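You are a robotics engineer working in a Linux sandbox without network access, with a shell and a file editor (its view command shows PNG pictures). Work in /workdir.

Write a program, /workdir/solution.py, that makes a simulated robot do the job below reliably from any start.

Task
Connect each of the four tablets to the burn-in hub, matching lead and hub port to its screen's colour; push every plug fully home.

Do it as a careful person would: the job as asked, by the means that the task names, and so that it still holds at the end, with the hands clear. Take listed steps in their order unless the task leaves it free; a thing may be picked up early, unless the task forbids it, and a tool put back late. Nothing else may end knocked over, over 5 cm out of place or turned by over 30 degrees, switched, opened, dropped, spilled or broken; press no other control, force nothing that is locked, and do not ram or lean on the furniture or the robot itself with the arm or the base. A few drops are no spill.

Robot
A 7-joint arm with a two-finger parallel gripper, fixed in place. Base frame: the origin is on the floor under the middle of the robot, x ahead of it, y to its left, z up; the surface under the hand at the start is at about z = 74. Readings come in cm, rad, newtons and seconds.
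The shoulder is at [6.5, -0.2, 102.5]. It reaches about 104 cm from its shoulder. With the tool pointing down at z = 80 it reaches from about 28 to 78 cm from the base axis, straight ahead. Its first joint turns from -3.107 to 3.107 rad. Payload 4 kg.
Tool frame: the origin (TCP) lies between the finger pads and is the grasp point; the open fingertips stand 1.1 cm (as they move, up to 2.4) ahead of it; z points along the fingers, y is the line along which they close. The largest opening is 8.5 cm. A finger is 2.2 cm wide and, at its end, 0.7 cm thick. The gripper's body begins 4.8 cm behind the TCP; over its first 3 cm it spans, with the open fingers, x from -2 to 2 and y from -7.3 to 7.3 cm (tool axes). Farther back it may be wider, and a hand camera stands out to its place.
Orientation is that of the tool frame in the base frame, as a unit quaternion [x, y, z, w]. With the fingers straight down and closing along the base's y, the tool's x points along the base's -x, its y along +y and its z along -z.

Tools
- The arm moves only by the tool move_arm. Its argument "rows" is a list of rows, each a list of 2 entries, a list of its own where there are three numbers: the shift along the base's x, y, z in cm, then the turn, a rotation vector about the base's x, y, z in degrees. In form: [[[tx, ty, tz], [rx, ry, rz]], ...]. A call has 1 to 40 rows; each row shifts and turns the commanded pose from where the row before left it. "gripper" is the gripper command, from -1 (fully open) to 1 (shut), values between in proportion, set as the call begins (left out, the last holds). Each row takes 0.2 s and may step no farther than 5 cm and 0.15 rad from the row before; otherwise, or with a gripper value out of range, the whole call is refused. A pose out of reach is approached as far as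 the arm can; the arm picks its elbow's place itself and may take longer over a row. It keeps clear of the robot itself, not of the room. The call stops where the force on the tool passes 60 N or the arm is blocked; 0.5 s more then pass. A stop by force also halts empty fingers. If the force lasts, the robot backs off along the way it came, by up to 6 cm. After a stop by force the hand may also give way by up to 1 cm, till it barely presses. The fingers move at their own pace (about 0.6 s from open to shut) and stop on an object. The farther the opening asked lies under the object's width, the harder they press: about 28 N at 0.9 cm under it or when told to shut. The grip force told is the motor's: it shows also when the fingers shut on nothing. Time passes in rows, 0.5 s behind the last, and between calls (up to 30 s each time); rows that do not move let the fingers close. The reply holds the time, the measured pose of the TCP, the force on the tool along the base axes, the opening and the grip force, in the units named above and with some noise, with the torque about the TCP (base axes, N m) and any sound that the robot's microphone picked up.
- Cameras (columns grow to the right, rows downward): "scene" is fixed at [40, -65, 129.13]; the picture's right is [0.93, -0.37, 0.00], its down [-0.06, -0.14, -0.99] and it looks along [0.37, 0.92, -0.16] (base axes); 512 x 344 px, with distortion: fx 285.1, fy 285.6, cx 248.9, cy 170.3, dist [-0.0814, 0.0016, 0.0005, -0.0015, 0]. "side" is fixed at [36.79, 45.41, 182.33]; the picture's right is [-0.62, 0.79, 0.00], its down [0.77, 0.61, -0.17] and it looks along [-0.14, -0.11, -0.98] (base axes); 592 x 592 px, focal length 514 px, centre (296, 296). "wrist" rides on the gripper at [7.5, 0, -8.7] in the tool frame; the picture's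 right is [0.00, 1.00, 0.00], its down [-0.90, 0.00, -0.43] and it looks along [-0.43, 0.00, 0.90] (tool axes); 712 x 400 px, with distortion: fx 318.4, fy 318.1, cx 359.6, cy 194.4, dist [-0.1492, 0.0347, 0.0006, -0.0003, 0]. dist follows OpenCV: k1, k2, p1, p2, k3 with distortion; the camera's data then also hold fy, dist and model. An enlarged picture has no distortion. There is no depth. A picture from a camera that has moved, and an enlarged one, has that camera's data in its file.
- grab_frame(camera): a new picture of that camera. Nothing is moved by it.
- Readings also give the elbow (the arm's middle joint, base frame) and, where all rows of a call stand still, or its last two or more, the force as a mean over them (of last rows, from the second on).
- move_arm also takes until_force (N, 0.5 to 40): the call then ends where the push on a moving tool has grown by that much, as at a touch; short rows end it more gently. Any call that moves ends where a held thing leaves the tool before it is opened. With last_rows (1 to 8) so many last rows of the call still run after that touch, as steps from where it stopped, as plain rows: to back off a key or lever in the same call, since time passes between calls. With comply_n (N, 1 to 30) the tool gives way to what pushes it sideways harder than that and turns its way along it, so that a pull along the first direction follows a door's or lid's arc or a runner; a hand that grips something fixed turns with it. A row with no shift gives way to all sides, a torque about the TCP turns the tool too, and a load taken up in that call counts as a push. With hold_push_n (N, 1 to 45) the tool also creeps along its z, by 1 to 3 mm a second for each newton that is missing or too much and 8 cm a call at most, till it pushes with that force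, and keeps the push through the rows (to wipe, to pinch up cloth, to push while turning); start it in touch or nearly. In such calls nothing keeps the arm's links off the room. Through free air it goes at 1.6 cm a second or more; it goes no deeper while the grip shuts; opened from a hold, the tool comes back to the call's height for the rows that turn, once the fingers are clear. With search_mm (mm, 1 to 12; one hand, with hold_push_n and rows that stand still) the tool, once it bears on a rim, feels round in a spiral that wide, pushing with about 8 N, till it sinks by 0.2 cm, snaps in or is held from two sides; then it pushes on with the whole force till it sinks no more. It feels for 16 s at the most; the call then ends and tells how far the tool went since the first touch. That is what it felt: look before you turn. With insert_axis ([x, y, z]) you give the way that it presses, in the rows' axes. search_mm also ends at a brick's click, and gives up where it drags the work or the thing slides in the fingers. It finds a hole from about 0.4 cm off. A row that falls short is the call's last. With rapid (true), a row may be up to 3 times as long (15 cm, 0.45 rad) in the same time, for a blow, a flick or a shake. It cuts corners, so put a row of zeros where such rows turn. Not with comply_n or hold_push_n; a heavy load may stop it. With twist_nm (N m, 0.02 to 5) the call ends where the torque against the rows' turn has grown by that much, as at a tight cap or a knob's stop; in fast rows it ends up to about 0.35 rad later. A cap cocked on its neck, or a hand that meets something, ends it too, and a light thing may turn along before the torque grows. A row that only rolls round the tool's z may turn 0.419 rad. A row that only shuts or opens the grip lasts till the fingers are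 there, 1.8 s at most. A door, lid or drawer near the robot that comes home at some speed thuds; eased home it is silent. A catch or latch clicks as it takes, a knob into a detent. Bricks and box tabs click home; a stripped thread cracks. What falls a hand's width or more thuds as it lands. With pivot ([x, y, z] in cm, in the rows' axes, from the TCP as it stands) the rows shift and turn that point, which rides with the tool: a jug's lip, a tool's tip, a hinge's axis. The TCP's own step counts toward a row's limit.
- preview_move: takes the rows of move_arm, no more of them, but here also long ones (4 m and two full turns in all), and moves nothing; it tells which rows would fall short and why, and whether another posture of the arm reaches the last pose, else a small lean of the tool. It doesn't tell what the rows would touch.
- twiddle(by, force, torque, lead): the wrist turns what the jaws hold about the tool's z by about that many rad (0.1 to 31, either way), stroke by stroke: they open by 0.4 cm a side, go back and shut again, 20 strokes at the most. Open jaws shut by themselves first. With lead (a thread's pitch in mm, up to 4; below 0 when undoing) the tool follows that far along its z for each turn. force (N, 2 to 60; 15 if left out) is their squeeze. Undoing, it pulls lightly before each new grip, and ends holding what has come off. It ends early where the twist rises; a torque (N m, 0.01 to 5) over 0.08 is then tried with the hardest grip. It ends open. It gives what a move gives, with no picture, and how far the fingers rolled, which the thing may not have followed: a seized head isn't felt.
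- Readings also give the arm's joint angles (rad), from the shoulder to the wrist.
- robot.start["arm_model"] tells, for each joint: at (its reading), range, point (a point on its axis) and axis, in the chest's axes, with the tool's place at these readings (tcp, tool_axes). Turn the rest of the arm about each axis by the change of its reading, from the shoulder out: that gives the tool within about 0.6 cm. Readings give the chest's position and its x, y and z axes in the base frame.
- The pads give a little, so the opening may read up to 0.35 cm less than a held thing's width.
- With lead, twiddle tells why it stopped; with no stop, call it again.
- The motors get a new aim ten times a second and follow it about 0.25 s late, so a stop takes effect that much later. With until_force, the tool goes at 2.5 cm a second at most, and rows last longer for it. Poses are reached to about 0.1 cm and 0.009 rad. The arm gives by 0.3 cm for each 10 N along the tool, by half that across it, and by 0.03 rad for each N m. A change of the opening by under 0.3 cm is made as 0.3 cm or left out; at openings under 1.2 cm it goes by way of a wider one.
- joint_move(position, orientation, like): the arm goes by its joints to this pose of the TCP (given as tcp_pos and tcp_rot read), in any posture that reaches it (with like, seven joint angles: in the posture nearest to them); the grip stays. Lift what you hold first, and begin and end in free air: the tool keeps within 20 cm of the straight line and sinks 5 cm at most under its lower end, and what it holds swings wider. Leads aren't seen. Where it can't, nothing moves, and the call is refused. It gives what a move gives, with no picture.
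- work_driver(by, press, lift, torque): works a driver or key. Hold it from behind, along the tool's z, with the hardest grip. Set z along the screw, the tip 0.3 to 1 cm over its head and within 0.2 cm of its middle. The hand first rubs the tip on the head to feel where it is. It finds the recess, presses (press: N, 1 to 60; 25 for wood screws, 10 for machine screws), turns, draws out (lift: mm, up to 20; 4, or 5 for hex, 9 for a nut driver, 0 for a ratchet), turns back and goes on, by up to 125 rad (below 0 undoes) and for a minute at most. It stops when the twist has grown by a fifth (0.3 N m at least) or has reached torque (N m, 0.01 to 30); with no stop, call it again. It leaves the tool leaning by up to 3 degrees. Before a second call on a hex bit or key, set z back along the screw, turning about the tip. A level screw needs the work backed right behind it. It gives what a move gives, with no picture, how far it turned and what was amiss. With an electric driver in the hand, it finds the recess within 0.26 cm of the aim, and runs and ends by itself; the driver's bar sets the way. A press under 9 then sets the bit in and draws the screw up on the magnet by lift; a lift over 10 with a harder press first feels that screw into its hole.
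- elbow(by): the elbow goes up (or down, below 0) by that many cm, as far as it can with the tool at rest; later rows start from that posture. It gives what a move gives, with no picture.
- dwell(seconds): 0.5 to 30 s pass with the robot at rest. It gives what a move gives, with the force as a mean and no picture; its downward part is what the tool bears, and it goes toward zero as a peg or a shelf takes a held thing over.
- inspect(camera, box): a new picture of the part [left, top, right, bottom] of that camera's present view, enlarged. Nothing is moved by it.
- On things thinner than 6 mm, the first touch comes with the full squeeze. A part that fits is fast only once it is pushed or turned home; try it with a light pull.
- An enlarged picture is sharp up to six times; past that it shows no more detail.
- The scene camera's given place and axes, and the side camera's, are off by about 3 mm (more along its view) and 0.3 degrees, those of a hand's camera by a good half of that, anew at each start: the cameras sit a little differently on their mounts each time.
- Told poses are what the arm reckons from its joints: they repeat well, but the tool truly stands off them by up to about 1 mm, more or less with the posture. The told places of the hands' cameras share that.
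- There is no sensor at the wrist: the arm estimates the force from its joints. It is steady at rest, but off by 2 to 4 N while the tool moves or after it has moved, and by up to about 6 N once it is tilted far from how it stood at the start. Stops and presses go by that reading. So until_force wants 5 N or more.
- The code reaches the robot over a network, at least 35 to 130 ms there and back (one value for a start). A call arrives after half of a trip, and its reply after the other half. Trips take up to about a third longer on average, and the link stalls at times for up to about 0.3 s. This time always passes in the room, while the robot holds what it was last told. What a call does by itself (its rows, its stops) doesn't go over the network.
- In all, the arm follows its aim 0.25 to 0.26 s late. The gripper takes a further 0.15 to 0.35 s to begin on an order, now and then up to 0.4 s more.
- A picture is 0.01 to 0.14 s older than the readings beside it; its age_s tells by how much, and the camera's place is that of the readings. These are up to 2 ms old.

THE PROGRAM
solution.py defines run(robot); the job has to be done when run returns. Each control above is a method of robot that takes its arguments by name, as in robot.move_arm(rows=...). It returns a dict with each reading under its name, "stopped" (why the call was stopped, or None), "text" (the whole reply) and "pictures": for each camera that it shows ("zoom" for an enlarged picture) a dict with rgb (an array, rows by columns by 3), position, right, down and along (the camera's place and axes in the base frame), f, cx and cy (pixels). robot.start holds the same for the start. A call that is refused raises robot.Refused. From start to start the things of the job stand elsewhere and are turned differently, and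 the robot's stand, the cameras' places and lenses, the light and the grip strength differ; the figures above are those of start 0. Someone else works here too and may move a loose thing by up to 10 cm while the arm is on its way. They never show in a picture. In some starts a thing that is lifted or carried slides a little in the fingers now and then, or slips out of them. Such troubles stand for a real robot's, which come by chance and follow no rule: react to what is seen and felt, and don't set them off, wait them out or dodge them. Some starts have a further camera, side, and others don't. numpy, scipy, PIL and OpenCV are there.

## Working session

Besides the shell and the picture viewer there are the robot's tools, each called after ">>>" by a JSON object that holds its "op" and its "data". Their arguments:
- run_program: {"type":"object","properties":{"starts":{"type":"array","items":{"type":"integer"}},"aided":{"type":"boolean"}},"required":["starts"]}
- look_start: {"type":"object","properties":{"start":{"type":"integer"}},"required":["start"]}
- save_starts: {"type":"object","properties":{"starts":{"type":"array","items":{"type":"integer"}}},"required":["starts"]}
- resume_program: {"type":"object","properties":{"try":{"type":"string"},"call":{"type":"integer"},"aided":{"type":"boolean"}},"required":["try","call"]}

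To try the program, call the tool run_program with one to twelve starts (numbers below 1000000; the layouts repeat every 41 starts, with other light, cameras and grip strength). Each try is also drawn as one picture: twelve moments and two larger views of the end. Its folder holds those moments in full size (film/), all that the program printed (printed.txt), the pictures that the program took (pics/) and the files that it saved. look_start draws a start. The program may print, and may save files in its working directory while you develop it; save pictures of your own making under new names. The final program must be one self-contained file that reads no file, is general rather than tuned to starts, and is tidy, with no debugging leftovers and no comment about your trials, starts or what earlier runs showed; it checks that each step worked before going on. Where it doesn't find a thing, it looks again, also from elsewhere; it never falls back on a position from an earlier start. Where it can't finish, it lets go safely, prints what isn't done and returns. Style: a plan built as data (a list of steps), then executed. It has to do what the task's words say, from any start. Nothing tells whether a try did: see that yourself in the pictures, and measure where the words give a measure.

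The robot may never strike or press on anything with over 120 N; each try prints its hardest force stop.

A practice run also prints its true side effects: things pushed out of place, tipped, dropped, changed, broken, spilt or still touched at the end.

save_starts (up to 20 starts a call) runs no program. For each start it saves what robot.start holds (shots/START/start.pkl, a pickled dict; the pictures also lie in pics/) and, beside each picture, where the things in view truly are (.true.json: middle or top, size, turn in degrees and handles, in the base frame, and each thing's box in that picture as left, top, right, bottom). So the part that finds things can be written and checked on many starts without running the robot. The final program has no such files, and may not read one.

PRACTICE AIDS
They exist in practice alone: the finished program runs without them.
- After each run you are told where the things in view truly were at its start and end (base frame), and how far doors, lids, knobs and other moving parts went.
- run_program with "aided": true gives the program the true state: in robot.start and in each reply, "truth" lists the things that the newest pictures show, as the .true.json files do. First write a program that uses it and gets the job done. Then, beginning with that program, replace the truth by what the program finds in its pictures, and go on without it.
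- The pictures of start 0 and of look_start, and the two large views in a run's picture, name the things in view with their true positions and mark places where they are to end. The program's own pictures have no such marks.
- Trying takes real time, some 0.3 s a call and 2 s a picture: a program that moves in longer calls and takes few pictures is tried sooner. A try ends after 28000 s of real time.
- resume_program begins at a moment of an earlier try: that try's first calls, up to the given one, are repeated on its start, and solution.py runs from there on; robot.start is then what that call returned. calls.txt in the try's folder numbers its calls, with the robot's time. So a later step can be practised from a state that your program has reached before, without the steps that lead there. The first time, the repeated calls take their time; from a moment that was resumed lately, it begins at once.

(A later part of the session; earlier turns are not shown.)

View /workdir/tmp/a.png

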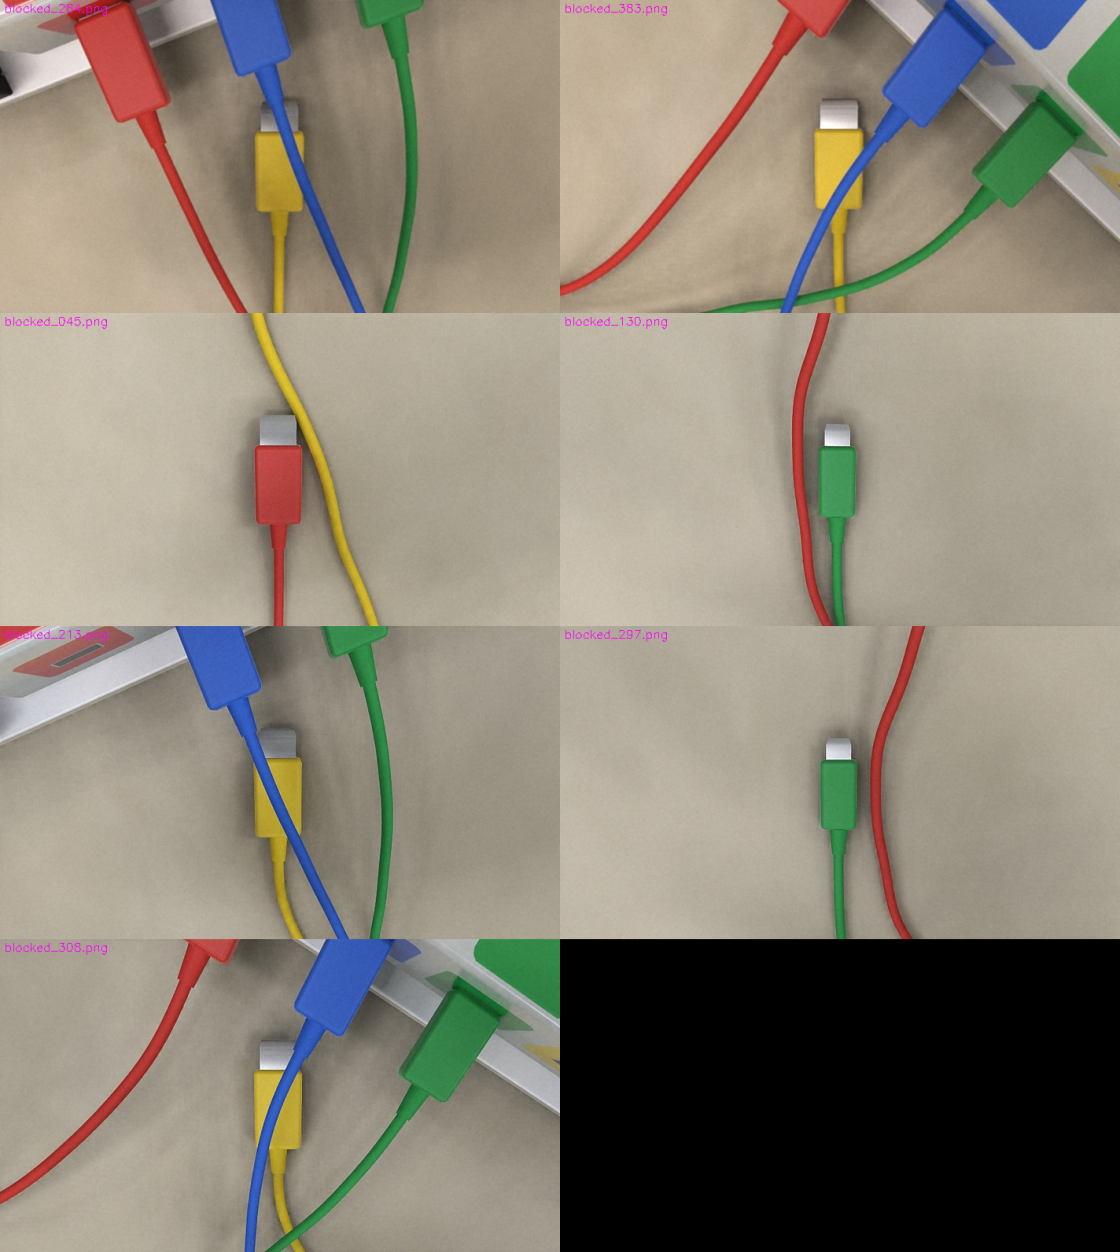

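```bash
cd /workdir && ls && wc -l src/*.py && cat src/1_base.py
```

```text
__pycache__
pics
runs
shots
solution.py
src
start0
tmp
tools
  283 src/1_base.py
  158 src/2_fit.py
  196 src/3_rack.py
  150 src/4_table.py
  170 src/5_grip.py
  328 src/6_job.py
 1285 total
"""Connect four tablets to the burn-in hub, each with the lead of its screen's colour.

Everything is found with the wrist camera. The hand works with that camera ahead of the
fingers, so that it sees the nose of the plug it holds. Lengths are in cm, angles in rad.
"""
from collections import Counter
from dataclasses import dataclass, replace

import cv2
import numpy as np
from scipy import ndimage
from scipy.spatial.transform import Rotation

import sys  #DEV
log = keep = lambda *a, **k: None  #DEV
UP = np.array([0.0, 0.0, 1.0])
COLOURS = ("red", "green", "blue", "yellow")

# The robot.
SHOULDER = np.array([6.5, -0.2, 102.5])
UPPER_ARM, FOREARM, WRIST_TO_TCP = 42.1, 31.4, 30.9
FINGERTIP = 2.38            # ahead of the TCP, with the fingers nearly shut
PAD_HALF = 1.1              # half a finger's width
FINGER_THICK = 0.7
FULL_GAP = 8.5

# The rack. Heights are over the table; "back" is behind the front that the ports are in.
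TABLE_ABOUT = 74.0
PORT_HEIGHT, SCREEN_HEIGHT, HUB_HEIGHT = 3.1, 3.6, 5.6
PORT_PITCH = 3.6
RACK_HALF_WIDTH = 43.0
LABEL_BACK, LABEL_HALF = 1.47, (1.21, 1.405)
SCREEN_BACK, SCREEN_HALF = 11.8, (11.0, 6.5)


class Trouble(Exception):
    """A step did not work; the text says why."""


# ---------------------------------------------------------------- geometry

def wrap(angle):
    return (angle + np.pi) % (2 * np.pi) - np.pi


def unit(v):
    return v / np.linalg.norm(v, axis=-1, keepdims=True)


def level(heading):
    """The level unit vector with that heading."""
    return np.array([np.cos(heading), np.sin(heading), 0.0])


def heading_of(v):
    return float(np.arctan2(v[1], v[0]))


def bearing(point):
    return heading_of(point - SHOULDER)


def attitude(heading, pitch=0.0, roll=0.0):
    """Tool axes with the camera toward the heading; pitch tips the fingers that way."""
    return Rotation.from_euler("ZXY", [heading, roll, -pitch]).as_matrix() * [1, -1, -1]


def angles_of(axes):
    heading, roll, pitch = Rotation.from_matrix(axes * [1, -1, -1]).as_euler("ZXY")
    return np.array([heading, -pitch, roll])


def wrist_of(tcp, axes):
    return tcp - WRIST_TO_TCP * axes[:, 2]


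def posture(tcp, axes):
    """Roughly the joint angles for that pose with the elbow up, and the wrist's distance."""
    wrist = wrist_of(tcp, axes) - SHOULDER
    span, facing = np.linalg.norm(wrist), heading_of(wrist)
    elbow = np.arccos(np.clip((span ** 2 - UPPER_ARM ** 2 - FOREARM ** 2) / (2 * UPPER_ARM * FOREARM), -1, 1))
    lean = np.arccos(wrist[2] / span) - np.arcsin(FOREARM * np.sin(elbow) / span)
    bend = np.pi - lean - elbow - np.arcsin(axes[:, 2] @ level(facing))
    return np.array([facing, lean, 0, elbow, 0, bend, wrap(angles_of(axes)[0] - facing)]), span


def comfortable(tcp, axes):
    """Whether the arm holds that pose with room to spare and its wrist well bent."""
    joints, span = posture(tcp, axes)
    twist = np.arctan2(abs(axes[:, 2] @ level(joints[0] + np.pi / 2)), joints[5])
    return 27.5 < span < 71 and joints[5] > 0.15 and abs(joints[6]) + twist < 2.9


# ---------------------------------------------------------------- pictures

class View:
    """A picture and its camera; offset is how far that camera sits from its told place."""

    def __init__(self, picture, offset=0.0):
        self.rgb = picture.get("rgb")
        self.position = np.asarray(picture["position"], float) + offset
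        self.axes = np.array([picture["right"], picture["down"], picture["along"]], float)
        self.focal = np.array([picture["f"], picture.get("fy", picture["f"])])
        self.centre = np.array([picture["cx"], picture["cy"]]) - 0.5
        self.dist = picture.get("dist")

    def project(self, points):
        """Pixels of these points; far outside the picture where the camera can't see them."""
        local = (np.asarray(points, float) - self.position) @ self.axes.T
        depth = np.maximum(local[..., 2], 1e-3)
        x, y = local[..., 0] / depth, local[..., 1] / depth
        r2 = x * x + y * y
        if self.dist is not None:
            k1, k2, p1, p2, k3 = self.dist
            scale = 1 + r2 * (k1 + r2 * (k2 + r2 * k3))
            x, y = (x * scale + 2 * p1 * x * y + p2 * (r2 + 2 * x * x),
                    y * scale + p1 * (r2 + 2 * y * y) + 2 * p2 * x * y)
        pixels = np.stack([x, y], -1) * self.focal + self.centre
        return np.where((r2 < 3.2)[..., None], pixels, -1e4)

    def inside(self, pixels, margin=1.0):
        height, width = self.rgb.shape[:2]
        return ((pixels >= margin) & (pixels <= np.array([width, height]) - 1 - margin)).all(-1)

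    def sample(self, pixels, image=None):
        """The picture's values at a grid of pixels."""
        pixels = pixels.astype(np.float32)
        return cv2.remap(self.rgb if image is None else image, pixels[..., 0], pixels[..., 1],
                         cv2.INTER_LINEAR, borderMode=cv2.BORDER_REPLICATE)

    def clear_of_hand(self, points):
        """Which points are in the picture and ahead of the fingertips in it."""
        local = (points - self.position) @ self.axes.T
        return self.inside(self.project(points)) & (local[..., 1] < 0.095 * local[..., 2])


def plane_grid(origin, across, along, half_across, half_along, step):
    """Points on a plane, row by row: columns run with across, rows with along."""
    a = np.arange(-round(half_across / step), round(half_across / step) + 1) * step
    b = np.arange(-round(half_along / step), round(half_along / step) + 1) * step
    return origin + a[None, :, None] * across + b[:, None, None] * along


HUES = {"red": 0.0, "yellow": 62.0, "green": 155.0, "blue": 232.0}


def chroma(rgb, backdrop):
    """Colour as a complex number, zero at the backdrop's colour however bright that is."""
    logs = np.log(rgb.astype(np.float32) + 6) - np.log(backdrop + 6).astype(np.float32)
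    red, green, blue = np.moveaxis(logs, -1, 0)
    return red - (green + blue) / 2 + 0.866j * (green - blue)


def colour_masks(rgb, backdrop, least):
    """For each colour, where the picture has it with at least that strength, less its blur."""
    tint = chroma(rgb, backdrop)
    strength = np.abs(tint) * (rgb.max(-1) > 35)
    strong = strength > np.maximum(least, 0.4 * cv2.dilate(np.minimum(strength, 1.5), np.ones((7, 7))))
    return {colour: strong & (np.abs(wrap(np.angle(tint) - np.radians(hue))) < 0.5)
            for colour, hue in HUES.items()}


def backdrop_of(rgb):
    """The colour of the light, dull surface that fills most of the picture."""
    pixels = rgb.reshape(-1, 3)[::7].astype(np.float32)
    top = pixels.max(1)
    dull = top - pixels.min(1) < 0.5 * top
    if dull.sum() < 50:
        return np.full(3, 170.0)
    return np.median(pixels[dull & (top >= np.percentile(top[dull], 40))], axis=0)


# ---------------------------------------------------------------- the arm

class Hand:
    """The arm, its gripper and its camera."""

    def __init__(self, robot):
        self.robot = robot
        self.mount = np.zeros(3)        # how far the camera sits from its told place, in tool axes
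        self.note(robot.start)
        camera = robot.start["pictures"]["wrist"]
        self.lens = {key: camera[key] for key in ("f", "fy", "cx", "cy", "dist") if key in camera}
        self.frame_size = np.array(camera["rgb"].shape[1::-1])
        self.camera_place = (np.asarray(camera["position"]) - self.tcp) @ self.axes
        self.camera_axes = np.array([camera[key] for key in ("right", "down", "along")]) @ self.axes

    def note(self, reply):
        self.tcp = np.array(reply["tcp_pos"], float)
        self.axes = Rotation.from_quat(reply["tcp_rot"]).as_matrix()
        self.force = np.array(reply["wrist_force"], float)
        self.gap = float(reply["finger_gap"])
        self.joints = np.array(reply["joint angles"], float)
        return reply

    def rows(self, rows, gap=None, **options):
        """Run rows of (shift, turn); gap is the opening asked of the fingers."""
        if gap is not None:
            options["gripper"] = float(np.clip(1 - 2 * gap / FULL_GAP, -1, 1))
        rows = [[[float(x) for x in shift], [float(x) for x in np.degrees(turn)]]
                for shift, turn in rows]
        for first in range(0, len(rows), 40):
            reply = self.note(self.robot.move_arm(rows=rows[first:first + 40], **options))
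            if reply["stopped"]:
                break
        return reply

    def wait(self, count=2, gap=None):
        return self.rows([(np.zeros(3), np.zeros(3))] * count, gap)

    def shift(self, by, step=3.0, rest=0, gap=None, **options):
        count = max(1, int(np.ceil(np.linalg.norm(by) / step)))
        return self.rows([(by / count, np.zeros(3))] * count + [(np.zeros(3), np.zeros(3))] * rest,
                         gap, **options)

    def path(self, poses, step):
        """Rows through these poses, turning the way that keeps the last joint in its range."""
        tcp, angles = self.tcp, angles_of(self.axes)
        facing = bearing(wrist_of(tcp, self.axes)) + self.joints[4] + self.joints[6]
        angles[0] = facing + wrap(angles[0] - facing)
        rows, axes = [], self.axes
        for goal, goal_axes in poses:
            goal_angles = angles_of(goal_axes)
            facing = bearing(wrist_of(goal, goal_axes))
            goal_angles[0] = facing + wrap(goal_angles[0] - facing)
            turn = goal_angles - angles
            count = int(np.ceil(max(np.linalg.norm(goal - tcp) / step,
                                    np.linalg.norm(turn) / 0.125, 1e-6)))
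            for i in range(1, count + 1):
                following = attitude(*(angles + turn * i / count))
                rows.append(((goal - tcp) / count, Rotation.from_matrix(following @ axes.T).as_rotvec()))
                axes = following
            tcp, angles = goal, goal_angles
        return rows

    def move(self, *poses, step=4.0, rest=1, gap=None, **options):
        """Go through these (tcp, axes) poses and check that the last one was reached."""
        rows = self.path(poses, step) + [(np.zeros(3), np.zeros(3))] * rest
        reply = self.rows(rows, gap, **options)
        goal, axes = poses[-1]
        turn = Rotation.from_matrix(axes @ self.axes.T).magnitude()
        if reply["stopped"] or np.linalg.norm(goal - self.tcp) > 0.8 or turn > 0.06:
            raise Trouble(f"the arm fell short of its aim ({reply['stopped'] or 'out of reach'})")
        return reply

    def reset_posture(self, tcp, axes):
        """Go to a pose high over the table with the elbow up and the wrist unwound."""
        try:
            self.note(self.robot.joint_move(
                position=tcp.tolist(), orientation=Rotation.from_matrix(axes).as_quat().tolist(),
                like=posture(tcp, axes)[0].tolist()))
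        except self.robot.Refused:
            log('joint_move refused', sys.exc_info()[1], self.joints)  #DEV
            self.move((tcp, axes))
            self.note(self.robot.elbow(by=20))
        self.move((tcp, axes))

    def eye_pose(self, eye, axes):
        """The pose with these tool axes that has the camera at the eye."""
        return eye - axes @ self.camera_place, axes

    def in_line_with_fingers(self, eye, points):
        """Which lines of sight through these points meet a finger, before or behind them."""
        eye, points = (eye - self.tcp) @ self.axes, (points - self.tcp) @ self.axes
        half = np.array([PAD_HALF + 0.1, FINGER_THICK / 2 + 0.15, 2.0])
        return np.any([crosses_box(eye, points, np.array([0, side * (self.gap + FINGER_THICK) / 2,
                                                          FINGERTIP - 1.9]), half) for side in (-1, 1)], axis=0)

    def view(self, picture):
        return View(picture, self.axes @ self.mount)

    def look(self):
        return self.view(self.robot.grab_frame(camera="wrist")["pictures"]["wrist"])

    def look_at(self, point, zoom):
        """An enlarged picture round that point."""
        right, down, along = self.camera_axes @ self.axes.T
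        camera = self.view(dict(self.lens, position=self.tcp + self.axes @ self.camera_place,
                                right=right, down=down, along=along))
        half = self.frame_size / (2 * zoom)
        middle = np.clip(camera.project(point), half, self.frame_size - half)
        box = [int(x) for x in np.concatenate([middle - half, middle + half])]
        return self.view(self.robot.inspect(camera="wrist", box=box)["pictures"]["zoom"])
```

```bash
cd /workdir && cat src/2_fit.py src/3_rack.py
```

```text
# ---------------------------------------------------------------- fitting outlines to pictures

def find_edges(view, backdrop, points, outward, tangents, hues, reach):
    """Pixels where the picture has an edge within reach of each outline point, and which of
    them were found. With a hue, the edge is where that colour ends; with nan, any edge."""
    per_cm = np.median(view.focal[0] / np.linalg.norm(points - view.position, axis=1))
    step, side = 0.5 / per_cm, 10
    count = int(np.ceil(reach / step)) + side
    steps = np.arange(-count, count + 1) * step
    line = points[:, None] + steps[None, :, None] * outward[:, None]
    profile = np.mean([view.sample(view.project(line + along / per_cm * tangents[:, None]))
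                       for along in (-3, -1.5, 0, 1.5, 3)], axis=0)
    coloured = ~np.isnan(hues)
    tint = (chroma(profile, backdrop) * np.exp(-1j * np.radians(np.nan_to_num(hues)))[:, None])
    tint = tint.real - 0.8 * np.abs(tint.imag)
    tint = np.clip(tint, 0, 0.9)
    fall = -ndimage.gaussian_filter1d(tint, 3.0, axis=1, order=1) * 7.5
    slope = np.linalg.norm(ndimage.gaussian_filter1d(profile, 2.0, axis=1, order=1), axis=2) * 5
    strength = np.where(coloured[:, None], fall / 0.14, slope / 14)
    nearness = 1 - 0.5 * (steps / (reach + side * step)) ** 2
    peak = np.argmax((strength * nearness)[:, side:-side], axis=1) + side
    rows = np.arange(len(points))
    window = profile[rows[:, None], peak[:, None] + np.arange(-side, side + 1)]
    within, without = window[:, :3].mean(1), window[:, -3:].mean(1)
    contrast = within - without
    share = np.einsum("ijk,ik->ij", window - without[:, None], contrast) / ((contrast ** 2).sum(1)[:, None] + 1)
    by_share = np.clip(share, 0, 1).sum(1) - side - 0.5
    before, top, after = (slope[rows, peak + i] for i in (-1, 0, 1))
    by_slope = np.clip(0.5 * (before - after) / np.minimum(before - 2 * top + after, -1e-6), -1, 1)
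    offset = steps[peak] + step * np.where(coloured, by_share, by_slope)
    pixels = view.project(points + offset[:, None] * outward)
    found = (strength[rows, peak] > 1) & (peak > side) & (peak < len(steps) - side - 1)
    return pixels, found & view.inside(pixels, 5)


def fit_outline(view, outline, pose, start, spread, reaches):
    """Move a thing till its outline lies on the picture's edges.

    outline(x, fine) gives points, outward and along directions in the thing's own axes, and
    their hues; pose(x) gives its place and axes. x is held to the start within the spread.
    Returns x, its covariance and the share of the coloured outline that found its edge."""
    x, share, covariance = np.array(start, float), 0.0, np.diag(np.square(spread))
    backdrop = backdrop_of(view.rgb)
    for reach in reaches:
        place, axes = pose(x)
        edges = outline(x, reach < 0.08)
        shown = view.inside(view.project(place + edges[0] @ axes.T), 5)
        if shown.sum() < 8:
            return x, covariance, 0.0
        own, outward, tangents, hues = (part[shown] for part in edges)
        points, outward, tangents = place + own @ axes.T, outward @ axes.T, tangents @ axes.T
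        pixels, found = find_edges(view, backdrop, points, outward, tangents, hues, reach)
        normals = unit(view.project(points + 0.01 * tangents) - view.project(points))[:, ::-1] * [1, -1]

        def misses(y):
            at, turned = pose(y)
            return ((view.project(at + own @ turned.T) - pixels) * normals).sum(1)[found]

        per_cm = view.focal[0] / np.linalg.norm(place - view.position)
        noise = max(0.7, 0.15 * reach * per_cm)
        for _ in range(4):
            miss = misses(x)
            slopes = np.array([(misses(x + 1e-4 * change) - miss) / 1e-4 for change in np.eye(len(x))]).T
            weight = 0.25 / (noise ** 2 + miss ** 2)
            covariance = np.linalg.inv(slopes.T * weight @ slopes + np.diag(1 / np.square(spread)))
            x = x - covariance @ (slopes.T * weight @ miss + (x - start) / np.square(spread))
        coloured = ~np.isnan(hues)
        close = np.abs(misses(x)) < max(1.5, 0.025 * per_cm)
        share = float((close & coloured[found]).sum() / max(coloured.sum(), 1))
    return x, covariance, share


def crosses_box(eye, points, middle, half):
    """Which lines of sight from the eye through the points pass through a box along the axes."""
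    direction = points - eye
    direction = np.where(np.abs(direction) < 1e-9, 1e-9, direction)
    a, b = (middle - half - eye) / direction, (middle + half - eye) / direction
    return np.minimum(a, b).max(-1) < np.maximum(a, b).min(-1)


def box_outline(eye, middle, half, radius, spacing, directions=(0, 1, 2)):
    """The straight parts of a rounded box's outline as seen from the eye."""
    parts = [np.zeros((0, 3, 3))]
    inner = np.asarray(half) - radius
    for i in directions:
        tangent, first, second = np.roll(np.eye(3), -i, axis=0)
        along = np.linspace(-0.9, 0.9, max(2, round(1.8 * inner[i] / spacing))) * inner[i]
        for a in (first, -first):
            for b in (second, -second):
                core = middle + (a + b) * inner
                normal = unit(np.cross(tangent, core - eye))
                normal *= np.sign(normal @ (a + b))
                if normal @ a >= 0 and normal @ b >= 0:
                    parts.append(np.array([[core + radius * normal + t * tangent, normal, tangent]
                                           for t in along]))
    return np.concatenate(parts)


def straight_edge(middle, tangent, half, outward, spacing):
    along = np.linspace(-half, half, max(2, round(2 * half / spacing)))
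    return np.array([[np.add(middle, t * np.array(tangent)), outward, tangent] for t in along], float)


# ---------------------------------------------------------------- plugs

@dataclass(frozen=True)
class Kind:
    """A kind of plug: a coloured body with a metal nose. Its own x points to the nose and its
    origin is the middle of the body's front."""
    name: str
    length: float
    width: float
    height: float
    rounding: float
    nose: float
    nose_width: float
    nose_height: float
    tip_height: float


WIDE = Kind("wide", 2.58, 1.583, 0.972, 0.189, 0.908, 1.201, 0.468, 0.23)
SMALL = Kind("small", 2.289, 1.238, 0.796, 0.182, 0.662, 0.835, 0.27, 0.12)
KINDS = (WIDE, SMALL)
BOOT = 1.0                  # the sleeve between the body and the cord
CORD = 0.38


def plug_outline(kind, colour, eye, with_nose):
    """The edges of a plug that show from the eye, which is given in the plug's own axes."""
    body = box_outline(eye, np.array([-kind.length / 2, 0, 0]),
                       np.array([kind.length, kind.width, kind.height]) / 2, kind.rounding, 0.07)
    nose_half = np.array([kind.nose, kind.nose_width, kind.nose_height]) / 2
    nose_middle = np.array([kind.nose / 2, 0, 0])
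    in_front = eye[0] > 0
    hidden = crosses_box(eye, body[:, 0], np.array([-kind.length - 1.0, 0, 0]), np.array([1.0, 0.33, 0.3]))
    hidden &= body[:, 0, 0] < 0.3 - kind.length
    if in_front:
        hidden |= crosses_box(eye, body[:, 0], nose_middle, nose_half + 0.05)
    parts = [body[~hidden]]
    up = np.sign(eye[2])
    if eye[0] > 0.1 * abs(eye[2]):
        parts.append(straight_edge([0, 0, up * nose_half[2]], [0, 1, 0], 0.85 * nose_half[1], [0, 0, -up], 0.07))
    coloured = sum(len(part) for part in parts)
    if with_nose:
        shank = np.array([nose_half[0] - 0.17, *nose_half[1:]])
        parts.append(box_outline(eye, nose_middle - [0.08, 0, 0], shank, 0, 0.05, directions=(0,)))
        parts.append(straight_edge([kind.nose, 0, up * kind.tip_height / 2], [0, 1, 0],
                                   0.7 * nose_half[1], [1, 0, 0], 0.07))
    edges = np.concatenate(parts)
    hues = np.where(np.arange(len(edges)) < coloured, HUES[colour], np.nan)
    return edges[:, 0], edges[:, 1], edges[:, 2], hues


def plug_axes(heading, pitch=0.0, roll=0.0):
    """A plug's own axes; pitch lifts its nose."""
    return Rotation.from_euler("ZYX", [heading, -pitch, roll]).as_matrix()



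# ---------------------------------------------------------------- the rack

class Rack:
    """Where the rack stands: origin is the middle of the hub's front, at the ports' height.
    sockets tells, for a plug's colour and kind, how far to the left its port is."""

    def __init__(self, origin, heading):
        self.origin, self.heading, self.sockets = origin, heading, {}

    @property
    def inward(self):
        return level(self.heading)

    @property
    def left(self):
        return level(self.heading + np.pi / 2)

    @property
    def table(self):
        return self.origin[2] - PORT_HEIGHT

    def point(self, out, left, height):
        """The point that far in front of the rack, to the left, and over the table."""
        return self.origin - out * self.inward + left * self.left + (height - PORT_HEIGHT) * UP

    def out(self, points):
        return (self.origin - points) @ self.inward

    def aside(self, points):
        return (points - self.origin) @ self.left

    def port(self, colour, kind):
        return self.point(0, self.sockets[colour, kind], PORT_HEIGHT)


def find_screens(view):
    """The screens in a picture from above: colour -> (middle, whether it shows whole)."""
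    step = 0.3
    below = np.append(view.position[:2], TABLE_ABOUT + SCREEN_HEIGHT)
    grid = plane_grid(below, level(0), level(np.pi / 2), 90, 90, step)
    pixels = view.project(grid)
    seen = view.inside(pixels)
    well_seen = ndimage.binary_erosion(view.clear_of_hand(grid), iterations=2)
    screens = {}
    for colour, mask in colour_masks(view.sample(pixels), backdrop_of(view.rgb), 0.3).items():
        mask = cv2.morphologyEx((mask & seen).astype(np.uint8), cv2.MORPH_OPEN, np.ones((5, 5)))
        for contour in sorted(cv2.findContours(mask, cv2.RETR_EXTERNAL, cv2.CHAIN_APPROX_NONE)[0],
                              key=cv2.contourArea):
            (column, row), sides, _ = cv2.minAreaRect(contour)
            short, long = sorted(step * np.array(sides))
            if cv2.contourArea(contour) * step ** 2 > 70 and 7 < short < 16 and long < 26:
                whole = well_seen[contour[:, 0, 1], contour[:, 0, 0]].all()
                screens[colour] = (grid[round(row), round(column)],
                                   bool(whole and short > 11.5 and long > 19.5))
    return screens


def rack_by_screens(screens):
    """The rack as the middles of its screens place it; the hub is in the middle of the row."""
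    middles = np.array(list(screens.values()))
    middle = middles.mean(0)
    inward = np.append(np.linalg.svd((middles - middle)[:, :2])[2][1], 0)
    inward *= np.sign(inward @ (middle - SHOULDER))
    rack = Rack(middle - SCREEN_BACK * inward + (PORT_HEIGHT - SCREEN_HEIGHT) * UP, heading_of(inward))
    for colour, screen in screens.items():
        rack.sockets[colour, SMALL] = rack.aside(screen)
    return rack


def find_rack(hand):
    """Look round from above until all four screens have shown, and then from square in front."""
    def pose(facing, radius):
        eye = np.append((SHOULDER + radius * level(facing))[:2], TABLE_ABOUT + 50)
        return hand.eye_pose(eye, attitude(facing, 0.55))

    facing = bearing(hand.tcp)
    hand.reset_posture(*pose(facing, 50))
    glimpsed, whole, rack = {}, {}, None
    for turn, radius in [(0, 50), (0, 54), (0.3, 58), (-0.3, 58), (0.6, 50), (-0.6, 50),
                         (0, 46), (1.1, 50), (-1.1, 50), (0, 64)]:
        try:
            if rack is None:
                hand.move(pose(facing + turn, radius), gap=FULL_GAP)
            else:
                hand.move(hand.eye_pose(rack.point(6, 20 * turn, radius), attitude(rack.heading, 0.55)))
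        except Trouble:
            continue
        for colour, (middle, shows_whole) in find_screens(hand.look()).items():
            glimpsed[colour] = middle
            if shows_whole:
                whole[colour] = middle
        log('screens', turn, radius, list(glimpsed), list(whole), hand.joints)  #DEV
        if len(glimpsed) == len(COLOURS):
            rack = rack_by_screens({**glimpsed, **whole})
        elif glimpsed:
            facing = bearing(np.mean(list(glimpsed.values()), axis=0))
        if len(whole) == len(COLOURS):
            break
    if rack is None:
        raise Trouble("the four screens were not all found")
    return rack


def find_labels(view, rack):
    """The coloured labels on top of the hub, one over each port: colour -> middle."""
    step, area = 0.1, 4 * LABEL_HALF[0] * LABEL_HALF[1]
    grid = plane_grid(rack.point(-LABEL_BACK, 0, HUB_HEIGHT), rack.left, rack.inward, 10, 5, step)
    seen = view.clear_of_hand(grid)
    labels = {}
    for colour, mask in colour_masks(view.sample(view.project(grid)), backdrop_of(view.rgb), 0.2).items():
        _, _, stats, middles = cv2.connectedComponentsWithStats((mask & seen).astype(np.uint8))
        for (_, _, width, depth, count), (column, row) in zip(stats[1:], middles[1:]):
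            if count * step ** 2 > 0.7 * area and width * step < 3.3 and depth * step < 2.9:
                labels[colour] = grid[round(row), round(column)]
    return labels


def marks_outline(rack, colour, kind):
    """The edges of the coloured marks over a port, in that port's axes: the hub's four labels
    for a wide plug, the tablet's screen for a small one."""
    if kind is WIDE:
        marks = [(other, [LABEL_BACK, rack.sockets[other, WIDE] - rack.sockets[colour, WIDE],
                          HUB_HEIGHT - PORT_HEIGHT], LABEL_HALF) for other in COLOURS]
    else:
        marks = [(colour, [SCREEN_BACK, 0, SCREEN_HEIGHT - PORT_HEIGHT], SCREEN_HALF)]
    edges, hues = [], []
    for mark, middle, half in marks:
        for i, sign in ((0, -1), (0, 1), (1, -1), (1, 1)):
            outward = sign * np.eye(3)[i]
            edges.append(straight_edge(middle + half[i] * outward, np.eye(3)[1 - i], half[1 - i] - 0.35,
                                       outward, 0.2))
            hues += [HUES[mark]] * len(edges[-1])
    edges = np.concatenate(edges)
    return edges[:, 0], edges[:, 1], edges[:, 2], np.array(hues)


def measure_port(view, rack, colour, kind):
    """A port's place and the way into it, from the marks over it."""
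    edges = marks_outline(rack, colour, kind)
    x, covariance, share = fit_outline(
        view, lambda *_: edges, lambda x: (x[:3], plug_axes(x[3])),
        np.append(rack.port(colour, kind), rack.heading), [0.6, 0.6, 0.3, 0.03], [1.2, 0.5, 0.2, 0.12, 0.1])
    doubt = np.sqrt(np.trace(covariance[:3, :3]))
    log('  port', colour, kind.name, (x[:3] - rack.port(colour, kind)) @ plug_axes(rack.heading), round(np.degrees(x[3] - rack.heading), 2), round(share, 2), round(doubt, 3))  #DEV
    if share < 0.3 or doubt > 0.1:
        raise Trouble(f"the marks over the {colour} port could not be measured")
    return x[:3], x[3]


def read_hub(hand, rack):
    """Read the colours of the hub's ports off its labels, and place the rack by them."""
    labels = {}
    for out, left, height in [(2, 0, 15), (4, 3, 19), (0, -3, 19), (6, -5, 13), (3, 6, 13), (2, 0, 25)]:
        try:
            hand.move(reaching(rack.point(out, left, height), rack.heading), rest=2)
        except Trouble:
            continue
        labels.update(find_labels(hand.look(), rack))
        if len(labels) == len(COLOURS):
            break
    else:
        raise Trouble("the hub's four labels were not all found")
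    row = sorted(COLOURS, key=lambda colour: rack.aside(labels[colour]))
    for i, colour in enumerate(row):
        rack.sockets[colour, WIDE] = (i - 1.5) * PORT_PITCH
    middle = np.mean(list(labels.values()), axis=0)
    rack.origin = middle - LABEL_BACK * rack.inward + (PORT_HEIGHT - HUB_HEIGHT) * UP


def calibrate_camera(hand, rack):
    """Measure the hub with the hand spun three ways; the differences tell where the camera sits."""
    colour, terms, places = COLOURS[0], [], []
    tcp, axes = reaching(rack.point(2, 0, 15), rack.heading)
    for spin in (1.5, 0, -1.5):
        try:
            hand.move((tcp, axes @ Rotation.from_rotvec([0, 0, spin]).as_matrix()), rest=2)
            places.append(measure_port(hand.look(), rack, colour, WIDE)[0])
            terms.append(np.hstack([np.eye(3), -hand.axes[:, :2]]))
        except Trouble:
            continue
    if len(places) < 2:
        raise Trouble("the hub could not be measured")
    x = np.linalg.lstsq(np.vstack(terms), np.concatenate(places), rcond=None)[0]
    log('camera', x[3:], np.vstack(terms) @ x - np.concatenate(places))  #DEV
    rack.origin = rack.origin + x[:3] - rack.port(colour, WIDE)
    hand.mount[:2] += x[3:]


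def reaching(tcp, heading, least=0.0):
    """The pose at that place and heading with the least pitch that the arm holds well."""
    for pitch in least + np.array([0, 0.1, 0.2, 0.3, 0.4, 0.5, 0.6, -0.1, -0.2, -0.3]):
        if comfortable(tcp, attitude(heading, pitch)):
            return tcp, attitude(heading, pitch)
    raise Trouble("a place is out of reach")
```

```bash
cd /workdir && cat src/4_table.py src/5_grip.py
```

```text
# ---------------------------------------------------------------- what lies on the table

class Chart:
    """Pictures laid flat on a level patch: where each lead's colour shows on it."""

    def __init__(self, views, middle, heading, half_across, half_along, step):
        self.middle, self.step, self.eye = middle, step, views[0].position
        self.directions = np.array([level(heading + np.pi / 2), level(heading)])
        self.grid = plane_grid(middle, *self.directions, half_across, half_along, step)
        self.seen = np.zeros(self.grid.shape[:2], bool)
        self.masks = {colour: self.seen.copy() for colour in COLOURS}
        for view in views:
            pixels = view.project(self.grid)
            inside = view.inside(pixels)
            for colour, mask in colour_masks(view.sample(pixels), backdrop_of(view.rgb), 0.3).items():
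                self.masks[colour] |= mask & inside
            self.seen |= view.clear_of_hand(self.grid)
        self.clutter = np.any(list(self.masks.values()), axis=0)

    def cells(self, points):
        """The column and row of these points."""
        return (points - self.middle) @ self.directions.T / self.step + np.array(self.seen.shape[::-1]) // 2

    def read(self, image, points):
        column, row = np.moveaxis(self.cells(points), -1, 0)
        return ndimage.map_coordinates(image.astype(float), [np.atleast_1d(row), np.atleast_1d(column)], order=1)

    def room(self, taken):
        """Each cell's distance from the nearest taken one."""
        return cv2.distanceTransform((~taken).astype(np.uint8), cv2.DIST_L2, 5) * self.step

    def shadow(self, points):
        """The cells that the hull of these points hides from the camera."""
        rays = points - self.eye
        flat = self.eye + rays * (self.middle[2] - self.eye[2]) / rays[:, 2:]
        image = np.zeros(self.seen.shape, np.uint8)
        cv2.fillConvexPoly(image, cv2.convexHull(np.round(16 * self.cells(flat)).astype(np.int32)), 1, shift=4)
        return image > 0


def box_corners(start, end, width, height):
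    """The corners of a box that runs from start to end along x."""
    return np.array([[x, y * width / 2, z * height / 2] for x in (start, end) for y in (-1, 1) for z in (-1, 1)])


@dataclass
class Plug:
    """A plug as it was seen: place is the middle of its body's front."""
    colour: str
    kind: Kind
    place: np.ndarray
    axes: np.ndarray
    quality: float = 0.0

    def point(self, along):
        return self.place + along * self.axes[:, 0]

    @property
    def middle(self):
        return self.point(-self.kind.length / 2)

    @property
    def heading(self):
        return heading_of(self.axes[:, 0])

    @property
    def on_edge(self):
        return abs(self.axes[2, 1]) > 0.75

    def in_tool(self, hand):
        return replace(self, place=(self.place - hand.tcp) @ hand.axes, axes=hand.axes.T @ self.axes)

    def in_room(self, hand):
        return replace(self, place=hand.tcp + hand.axes @ self.place, axes=hand.axes @ self.axes)

    def parts(self):
        """The corners of its body, its boot and its nose."""
        kind = self.kind
        return [self.place + corners @ self.axes.T for corners in (
            box_corners(-kind.length, 0, kind.width - 0.1, kind.height - 0.1),
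            box_corners(-kind.length - BOOT, -kind.length, 0.5, 0.4),
            box_corners(0.1, kind.nose, kind.nose_width, kind.nose_height))]


def plug_seeds(chart, rack, colour, seated):
    """Where that colour lies thicker than a cord, the thickest first; seated plugs are left out."""
    mask = chart.masks[colour] & (rack.out(chart.grid) > 0.3)
    for plug in seated:
        mask &= chart.room(chart.shadow(np.vstack(plug.parts()))) > 0.35
    thickness = cv2.GaussianBlur(mask.astype(np.float32), (0, 0), 0.6 / chart.step)
    peaks = (thickness > 0.36) & (thickness == ndimage.maximum_filter(thickness, round(2.4 / chart.step)))
    return list(chart.grid[peaks][np.argsort(-thickness[peaks])])


def match_plug(view, rack, colour, kinds, near, reach):
    """The plug of that colour that lies within reach of that point, or None."""
    middle = np.append(near[:2], rack.table + 0.45)
    chart = Chart([view], middle, 0, reach + 3, reach + 3, 0.06)
    mine = chart.masks[colour]
    unknown = chart.clutter | ~view.inside(view.project(chart.grid))
    evidence = np.where(mine, 1, np.where(unknown, 0.2, -1)).astype(np.float32)
    border = round(reach / chart.step)
    found = []
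    for kind, roll in [(kind, roll) for kind in kinds for roll in (0, np.pi / 2)]:
        centre = np.append(middle[:2], rack.table + (kind.width if roll else kind.height - 0.06) / 2)
        best = (-np.inf,)
        for heading in np.arange(48) * np.pi / 24:
            guess = Plug(colour, kind, centre + kind.length / 2 * level(heading), plug_axes(heading, 0, roll))
            body, boot, nose = (chart.shadow(part)[border:-border, border:-border]
                                for part in guess.parts())
            shape, nose = body | boot, nose & ~body
            score = cv2.matchTemplate(evidence, shape.astype(np.float32), cv2.TM_CCORR)
            score -= 2 * cv2.matchTemplate(mine.astype(np.float32), nose.astype(np.float32), cv2.TM_CCORR)
            _, top, _, cell = cv2.minMaxLoc(score)
            if top > best[0]:
                best = top, top / shape.sum(), guess, (np.array(cell) - border) @ chart.directions * chart.step
        top, filled, guess, shift = best
        if filled > 0.55:
            guess.place = guess.place + shift
            found.append((top, refine_plug(view, guess, roll, [0.3, 0.3, 0.15, 0.15, 0.06, 0.12],
                                           [0.3, 0.15, 0.1, 0.07, 0.06])))
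    log('  match', colour, [(p.kind.name, bool(p.on_edge), round(top * chart.step ** 2, 2), round(p.quality, 2)) for top, p in found])  #DEV
    if not found:
        return None
    most = max(top for top, _ in found)
    plug = max(found, key=lambda entry: entry[0] / most + entry[1].quality)[1]
    return plug if plug.quality > 0.35 else None


def refine_plug(view, guess, roll, spread, reaches, hand=None):
    """The plug whose outline fits the picture; spread is in the guess's level axes. With a
    hand, the edges that show against its fingers are left out."""
    frame = plug_axes(guess.heading)

    def pose(x):
        return guess.place + frame @ x[:3], plug_axes(*x[3:])

    def outline(x, fine):
        place, axes = pose(x)
        edges = plug_outline(guess.kind, guess.colour, (view.position - place) @ axes, fine and not roll)
        if hand is None:
            return edges
        shown = ~hand.in_line_with_fingers(view.position, place + edges[0] @ axes.T)
        return [part[shown] for part in edges]

    start = [0, 0, 0, guess.heading, np.arcsin(guess.axes[2, 0]), roll]
    x, _, share = fit_outline(view, outline, pose, start, spread, reaches)
    return Plug(guess.colour, guess.kind, *pose(x), share)


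# ---------------------------------------------------------------- choosing where to take hold

LOW, HIGH = 0.15, 0.46      # the fingertips over the table: in a full grip, and clear of a cord
CARRY = 4.6                 # how far a plug is lifted to be carried
PINCH_OPENING = 1.5
LEAD_REACH = 38.0           # how far apart a lead's ends may be taken, with slack to spare
PITCHES = (0, 0.1, 0.2, 0.3, 0.4, 0.5, 0.6, 0.7)


@dataclass(frozen=True)
class Grip:
    """A pose in which to close the fingers. Only a direct one can put a plug into its port."""
    tcp: np.ndarray
    axes: np.ndarray
    direct: bool = False

    @classmethod
    def at(cls, spot, height, heading, pitch, direct=False):
        """The grip with the fingertips over that spot and their lowest edge at that height."""
        axes = attitude(heading, pitch)
        tip = np.append(spot[:2], height + PAD_HALF * abs(np.sin(pitch)))
        return cls(tip - FINGERTIP * axes[:, 2], axes, direct)

    def raised(self, by=0.0):
        return self.tcp + by * UP, self.axes

    def hover(self):
        """The pose from which to look at what is to be gripped."""
        heading, pitch, _ = angles_of(self.axes)
        back = 4.5 * np.clip(1 - pitch / 0.4, 0, 1)
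        return self.tcp - 8.5 * self.axes[:, 2] - back * level(heading), self.axes

    @property
    def reached(self):
        return comfortable(*self.raised()) and comfortable(*self.hover())


def any_grip(spot, height, heading, turns):
    """A grip at that spot that the arm reaches, turned and pitched as little as can be; or None."""
    grips = (Grip.at(spot, height, heading + turn, pitch)
             for turn in turns for pitch in PITCHES + (-0.1, -0.2, -0.3))
    return next((grip for grip in grips if grip.reached), None)


def body_grip(plug, height):
    """A grip round the middle of a plug, only to lay it elsewhere."""
    grip = any_grip(plug.middle, height, plug.heading,
                    (0, np.pi, 0.25, -0.25, np.pi + 0.25, np.pi - 0.25, 0.5, -0.5))
    if grip is None:
        raise Trouble("the plug is out of reach")
    return grip


def choose_grip(plug, rack):
    """The most upright grip that reaches both the plug and its port; else any that reaches it."""
    port = rack.port(plug.colour, plug.kind)
    for pitch in () if plug.on_edge else PITCHES:
        back = grip_setback(pitch)
        grip = Grip.at(plug.point(-back), rack.table + LOW, plug.heading, pitch, direct=True)
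        if grip.reached and comfortable(*Grip.at(port - back * rack.inward, port[2], rack.heading, pitch).raised()):
            return grip
    return body_grip(plug, rack.table + LOW)


def grip_setback(pitch):
    """How far behind the front of a plug's body the fingertips go, so that it can go fully home."""
    return 0.5 - 0.4 * np.sin(pitch) + PAD_HALF * np.cos(pitch)


class Surroundings:
    """What is in the fingers' way on a chart."""

    def __init__(self, chart, rack, seated):
        self.chart, self.rack, self.seated = chart, rack, seated

    def obstacles(self, own, cords):
        """The cells of other plugs, out to their noses, and if asked of all cords but for own."""
        others = self.chart.clutter & ~own
        others = cv2.morphologyEx(others.astype(np.uint8), cv2.MORPH_OPEN, np.ones((2, 2))) > 0
        plugs = np.any([self.chart.room(~(mask & others)) > 0.45 for mask in self.chart.masks.values()], axis=0)
        return (self.chart.room(plugs) < 1.3) | (others & cords)

    def has_room(self, grip, opening, taken):
        """Whether the fingers can come down to that grip at that opening, and close."""
        ahead, aside = plug_axes(angles_of(grip.axes)[0]).T[:2]
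        tips, pads, knuckles = (
            plane_grid(grip.tcp + (FINGERTIP - up) * grip.axes[:, 2], aside, ahead, opening / 2 + thick, half, 0.1)
            for up, thick, half in ((0, FINGER_THICK + 0.1, PAD_HALF + 0.2), (3, 1.4, 1.5), (5, 2.8, 1.5)))
        for plug in self.seated:
            along, across, _ = np.moveaxis((pads - plug.place) @ plug.axes, -1, 0)
            if ((along > -plug.kind.length - BOOT) & (np.abs(across) < plug.kind.width / 2)).any():
                return False
        return (self.chart.read(taken, tips).max() < 0.5 and self.rack.out(tips).min() > 1.2
                and self.rack.out(knuckles).min() > 0.3)

    def covered(self, plug):
        """Whether another lead lies across the plug's body or nose."""
        body, _, nose = plug.parts()
        inner = self.chart.room(~(self.chart.shadow(body) | self.chart.shadow(nose))) > 0.12
        return (inner & self.chart.clutter & ~self.chart.masks[plug.colour]).sum() * self.chart.step ** 2 > 0.06

    def opening(self, plug, grip, cords=True):
        """The opening with which the fingers can come down on either side of the plug, or None."""
        chart = self.chart
        body, boot, _ = plug.parts()
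        outline = chart.shadow(body) | chart.shadow(np.vstack([boot, boot - plug.axes[:, 0]]))
        taken = self.obstacles((chart.room(outline) < 0.3) & chart.masks[plug.colour], cords)
        across = np.ptp(body @ grip.axes[:, 1]) + 0.1
        return next((gap for gap in (across + 1.2, across + 0.7) if self.has_room(grip, gap, taken)), None)

    def pinch(self, plug, near):
        """A grip on a clear stretch of the plug's cord, as close to that point as can be; or None."""
        chart, tail = self.chart, plug.point(-plug.kind.length)
        cord = chart.grid[chart.masks[plug.colour]]
        cord = cord[(self.rack.out(cord) > 3) & (np.linalg.norm(cord - plug.middle, axis=1) > plug.kind.length / 2 + 0.3)]
        spots = np.unique(np.round(cord / 0.4) * 0.4, axis=0)
        spots = spots[(np.linalg.norm(spots - tail, axis=1) > 1.6) & (self.rack.out(spots) < 29)]
        for spot in spots[np.argsort(np.linalg.norm(spots - near, axis=1))][:400]:
            stretch = cord[np.linalg.norm(cord - spot, axis=1) < 1.3]
            middle = stretch.mean(0)
            spreads, directions = np.linalg.eigh(np.cov((stretch - middle)[:, :2].T, bias=True))
            if spreads[0] > 0.19 ** 2 or spreads[1] < 0.6 ** 2:
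                continue
            along = np.append(directions[:, 1], 0)
            along *= np.sign(along @ (plug.middle - middle))
            grip = any_grip(middle, self.rack.table + 0.05, heading_of(along), (0, np.pi))
            strand = np.abs((chart.grid - middle) @ np.cross(UP, along)) < 0.5
            own = chart.masks[plug.colour] & (strand | (chart.room(chart.shadow(plug.parts()[0])) < 0.3))
            if grip and self.has_room(grip, PINCH_OPENING, self.obstacles(own, True)):
                return grip
        return None


def free_spots(chart, rack, near):
    """Places on the table with no lead round them, the roomiest and nearest first."""
    room = chart.room(chart.clutter | ~chart.seen)[::8, ::8]
    spots = chart.grid[::8, ::8] * [1, 1, 0] + rack.table * UP
    out = rack.out(spots)
    usable = (out > 7) & (out < 24) & (np.abs(rack.aside(spots)) < RACK_HALF_WIDTH - 5)
    score = np.minimum(room, 5) - 0.12 * np.linalg.norm((spots - near)[..., :2], axis=-1)
    return spots[usable][np.argsort(-score[usable])]


def choose_pull(chart, rack, plug, grip, anchor):
    """Where to draw a pinched cord so that its plug, trailing it, comes to lie in the clear.
    anchor is the port that the lead's other end is in, or None."""
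    others = np.any([mask for colour, mask in chart.masks.items() if colour != plug.colour], axis=0)
    room = chart.room(others)
    start = grip.tcp + FINGERTIP * grip.axes[:, 2]
    start[2] = plug.middle[2]
    trail = np.linalg.norm(start - plug.middle)
    away, (heading, pitch, _) = heading_of(start - plug.middle), angles_of(grip.axes)
    options = []
    for turn in np.arange(-4, 5) * 0.3:
        trailer = plug.middle
        for length in np.arange(1, 17):
            end = start + length * level(away + turn)
            trailer = end + trail * unit(trailer - end)
            swing = wrap(heading_of(end - trailer) - away)
            goal = Grip.at(end, rack.table + 0.3, heading + swing, pitch)
            slack = anchor is None or np.linalg.norm(end - anchor) < max(LEAD_REACH - 1.5 * trail,
                                                                         np.linalg.norm(start - anchor))
            if (length >= 4 and slack and 4 < rack.out(end) < 30 and 6 < rack.out(trailer) < 25
                    and comfortable(*goal.raised())):
                options.append((min(chart.read(room, trailer)[0], 4) - 0.08 * length - 0.4 * abs(turn), goal))
    if not options:
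        raise Trouble("there is no way to draw the plug clear")
    return max(options, key=lambda option: option[0])[1]
```

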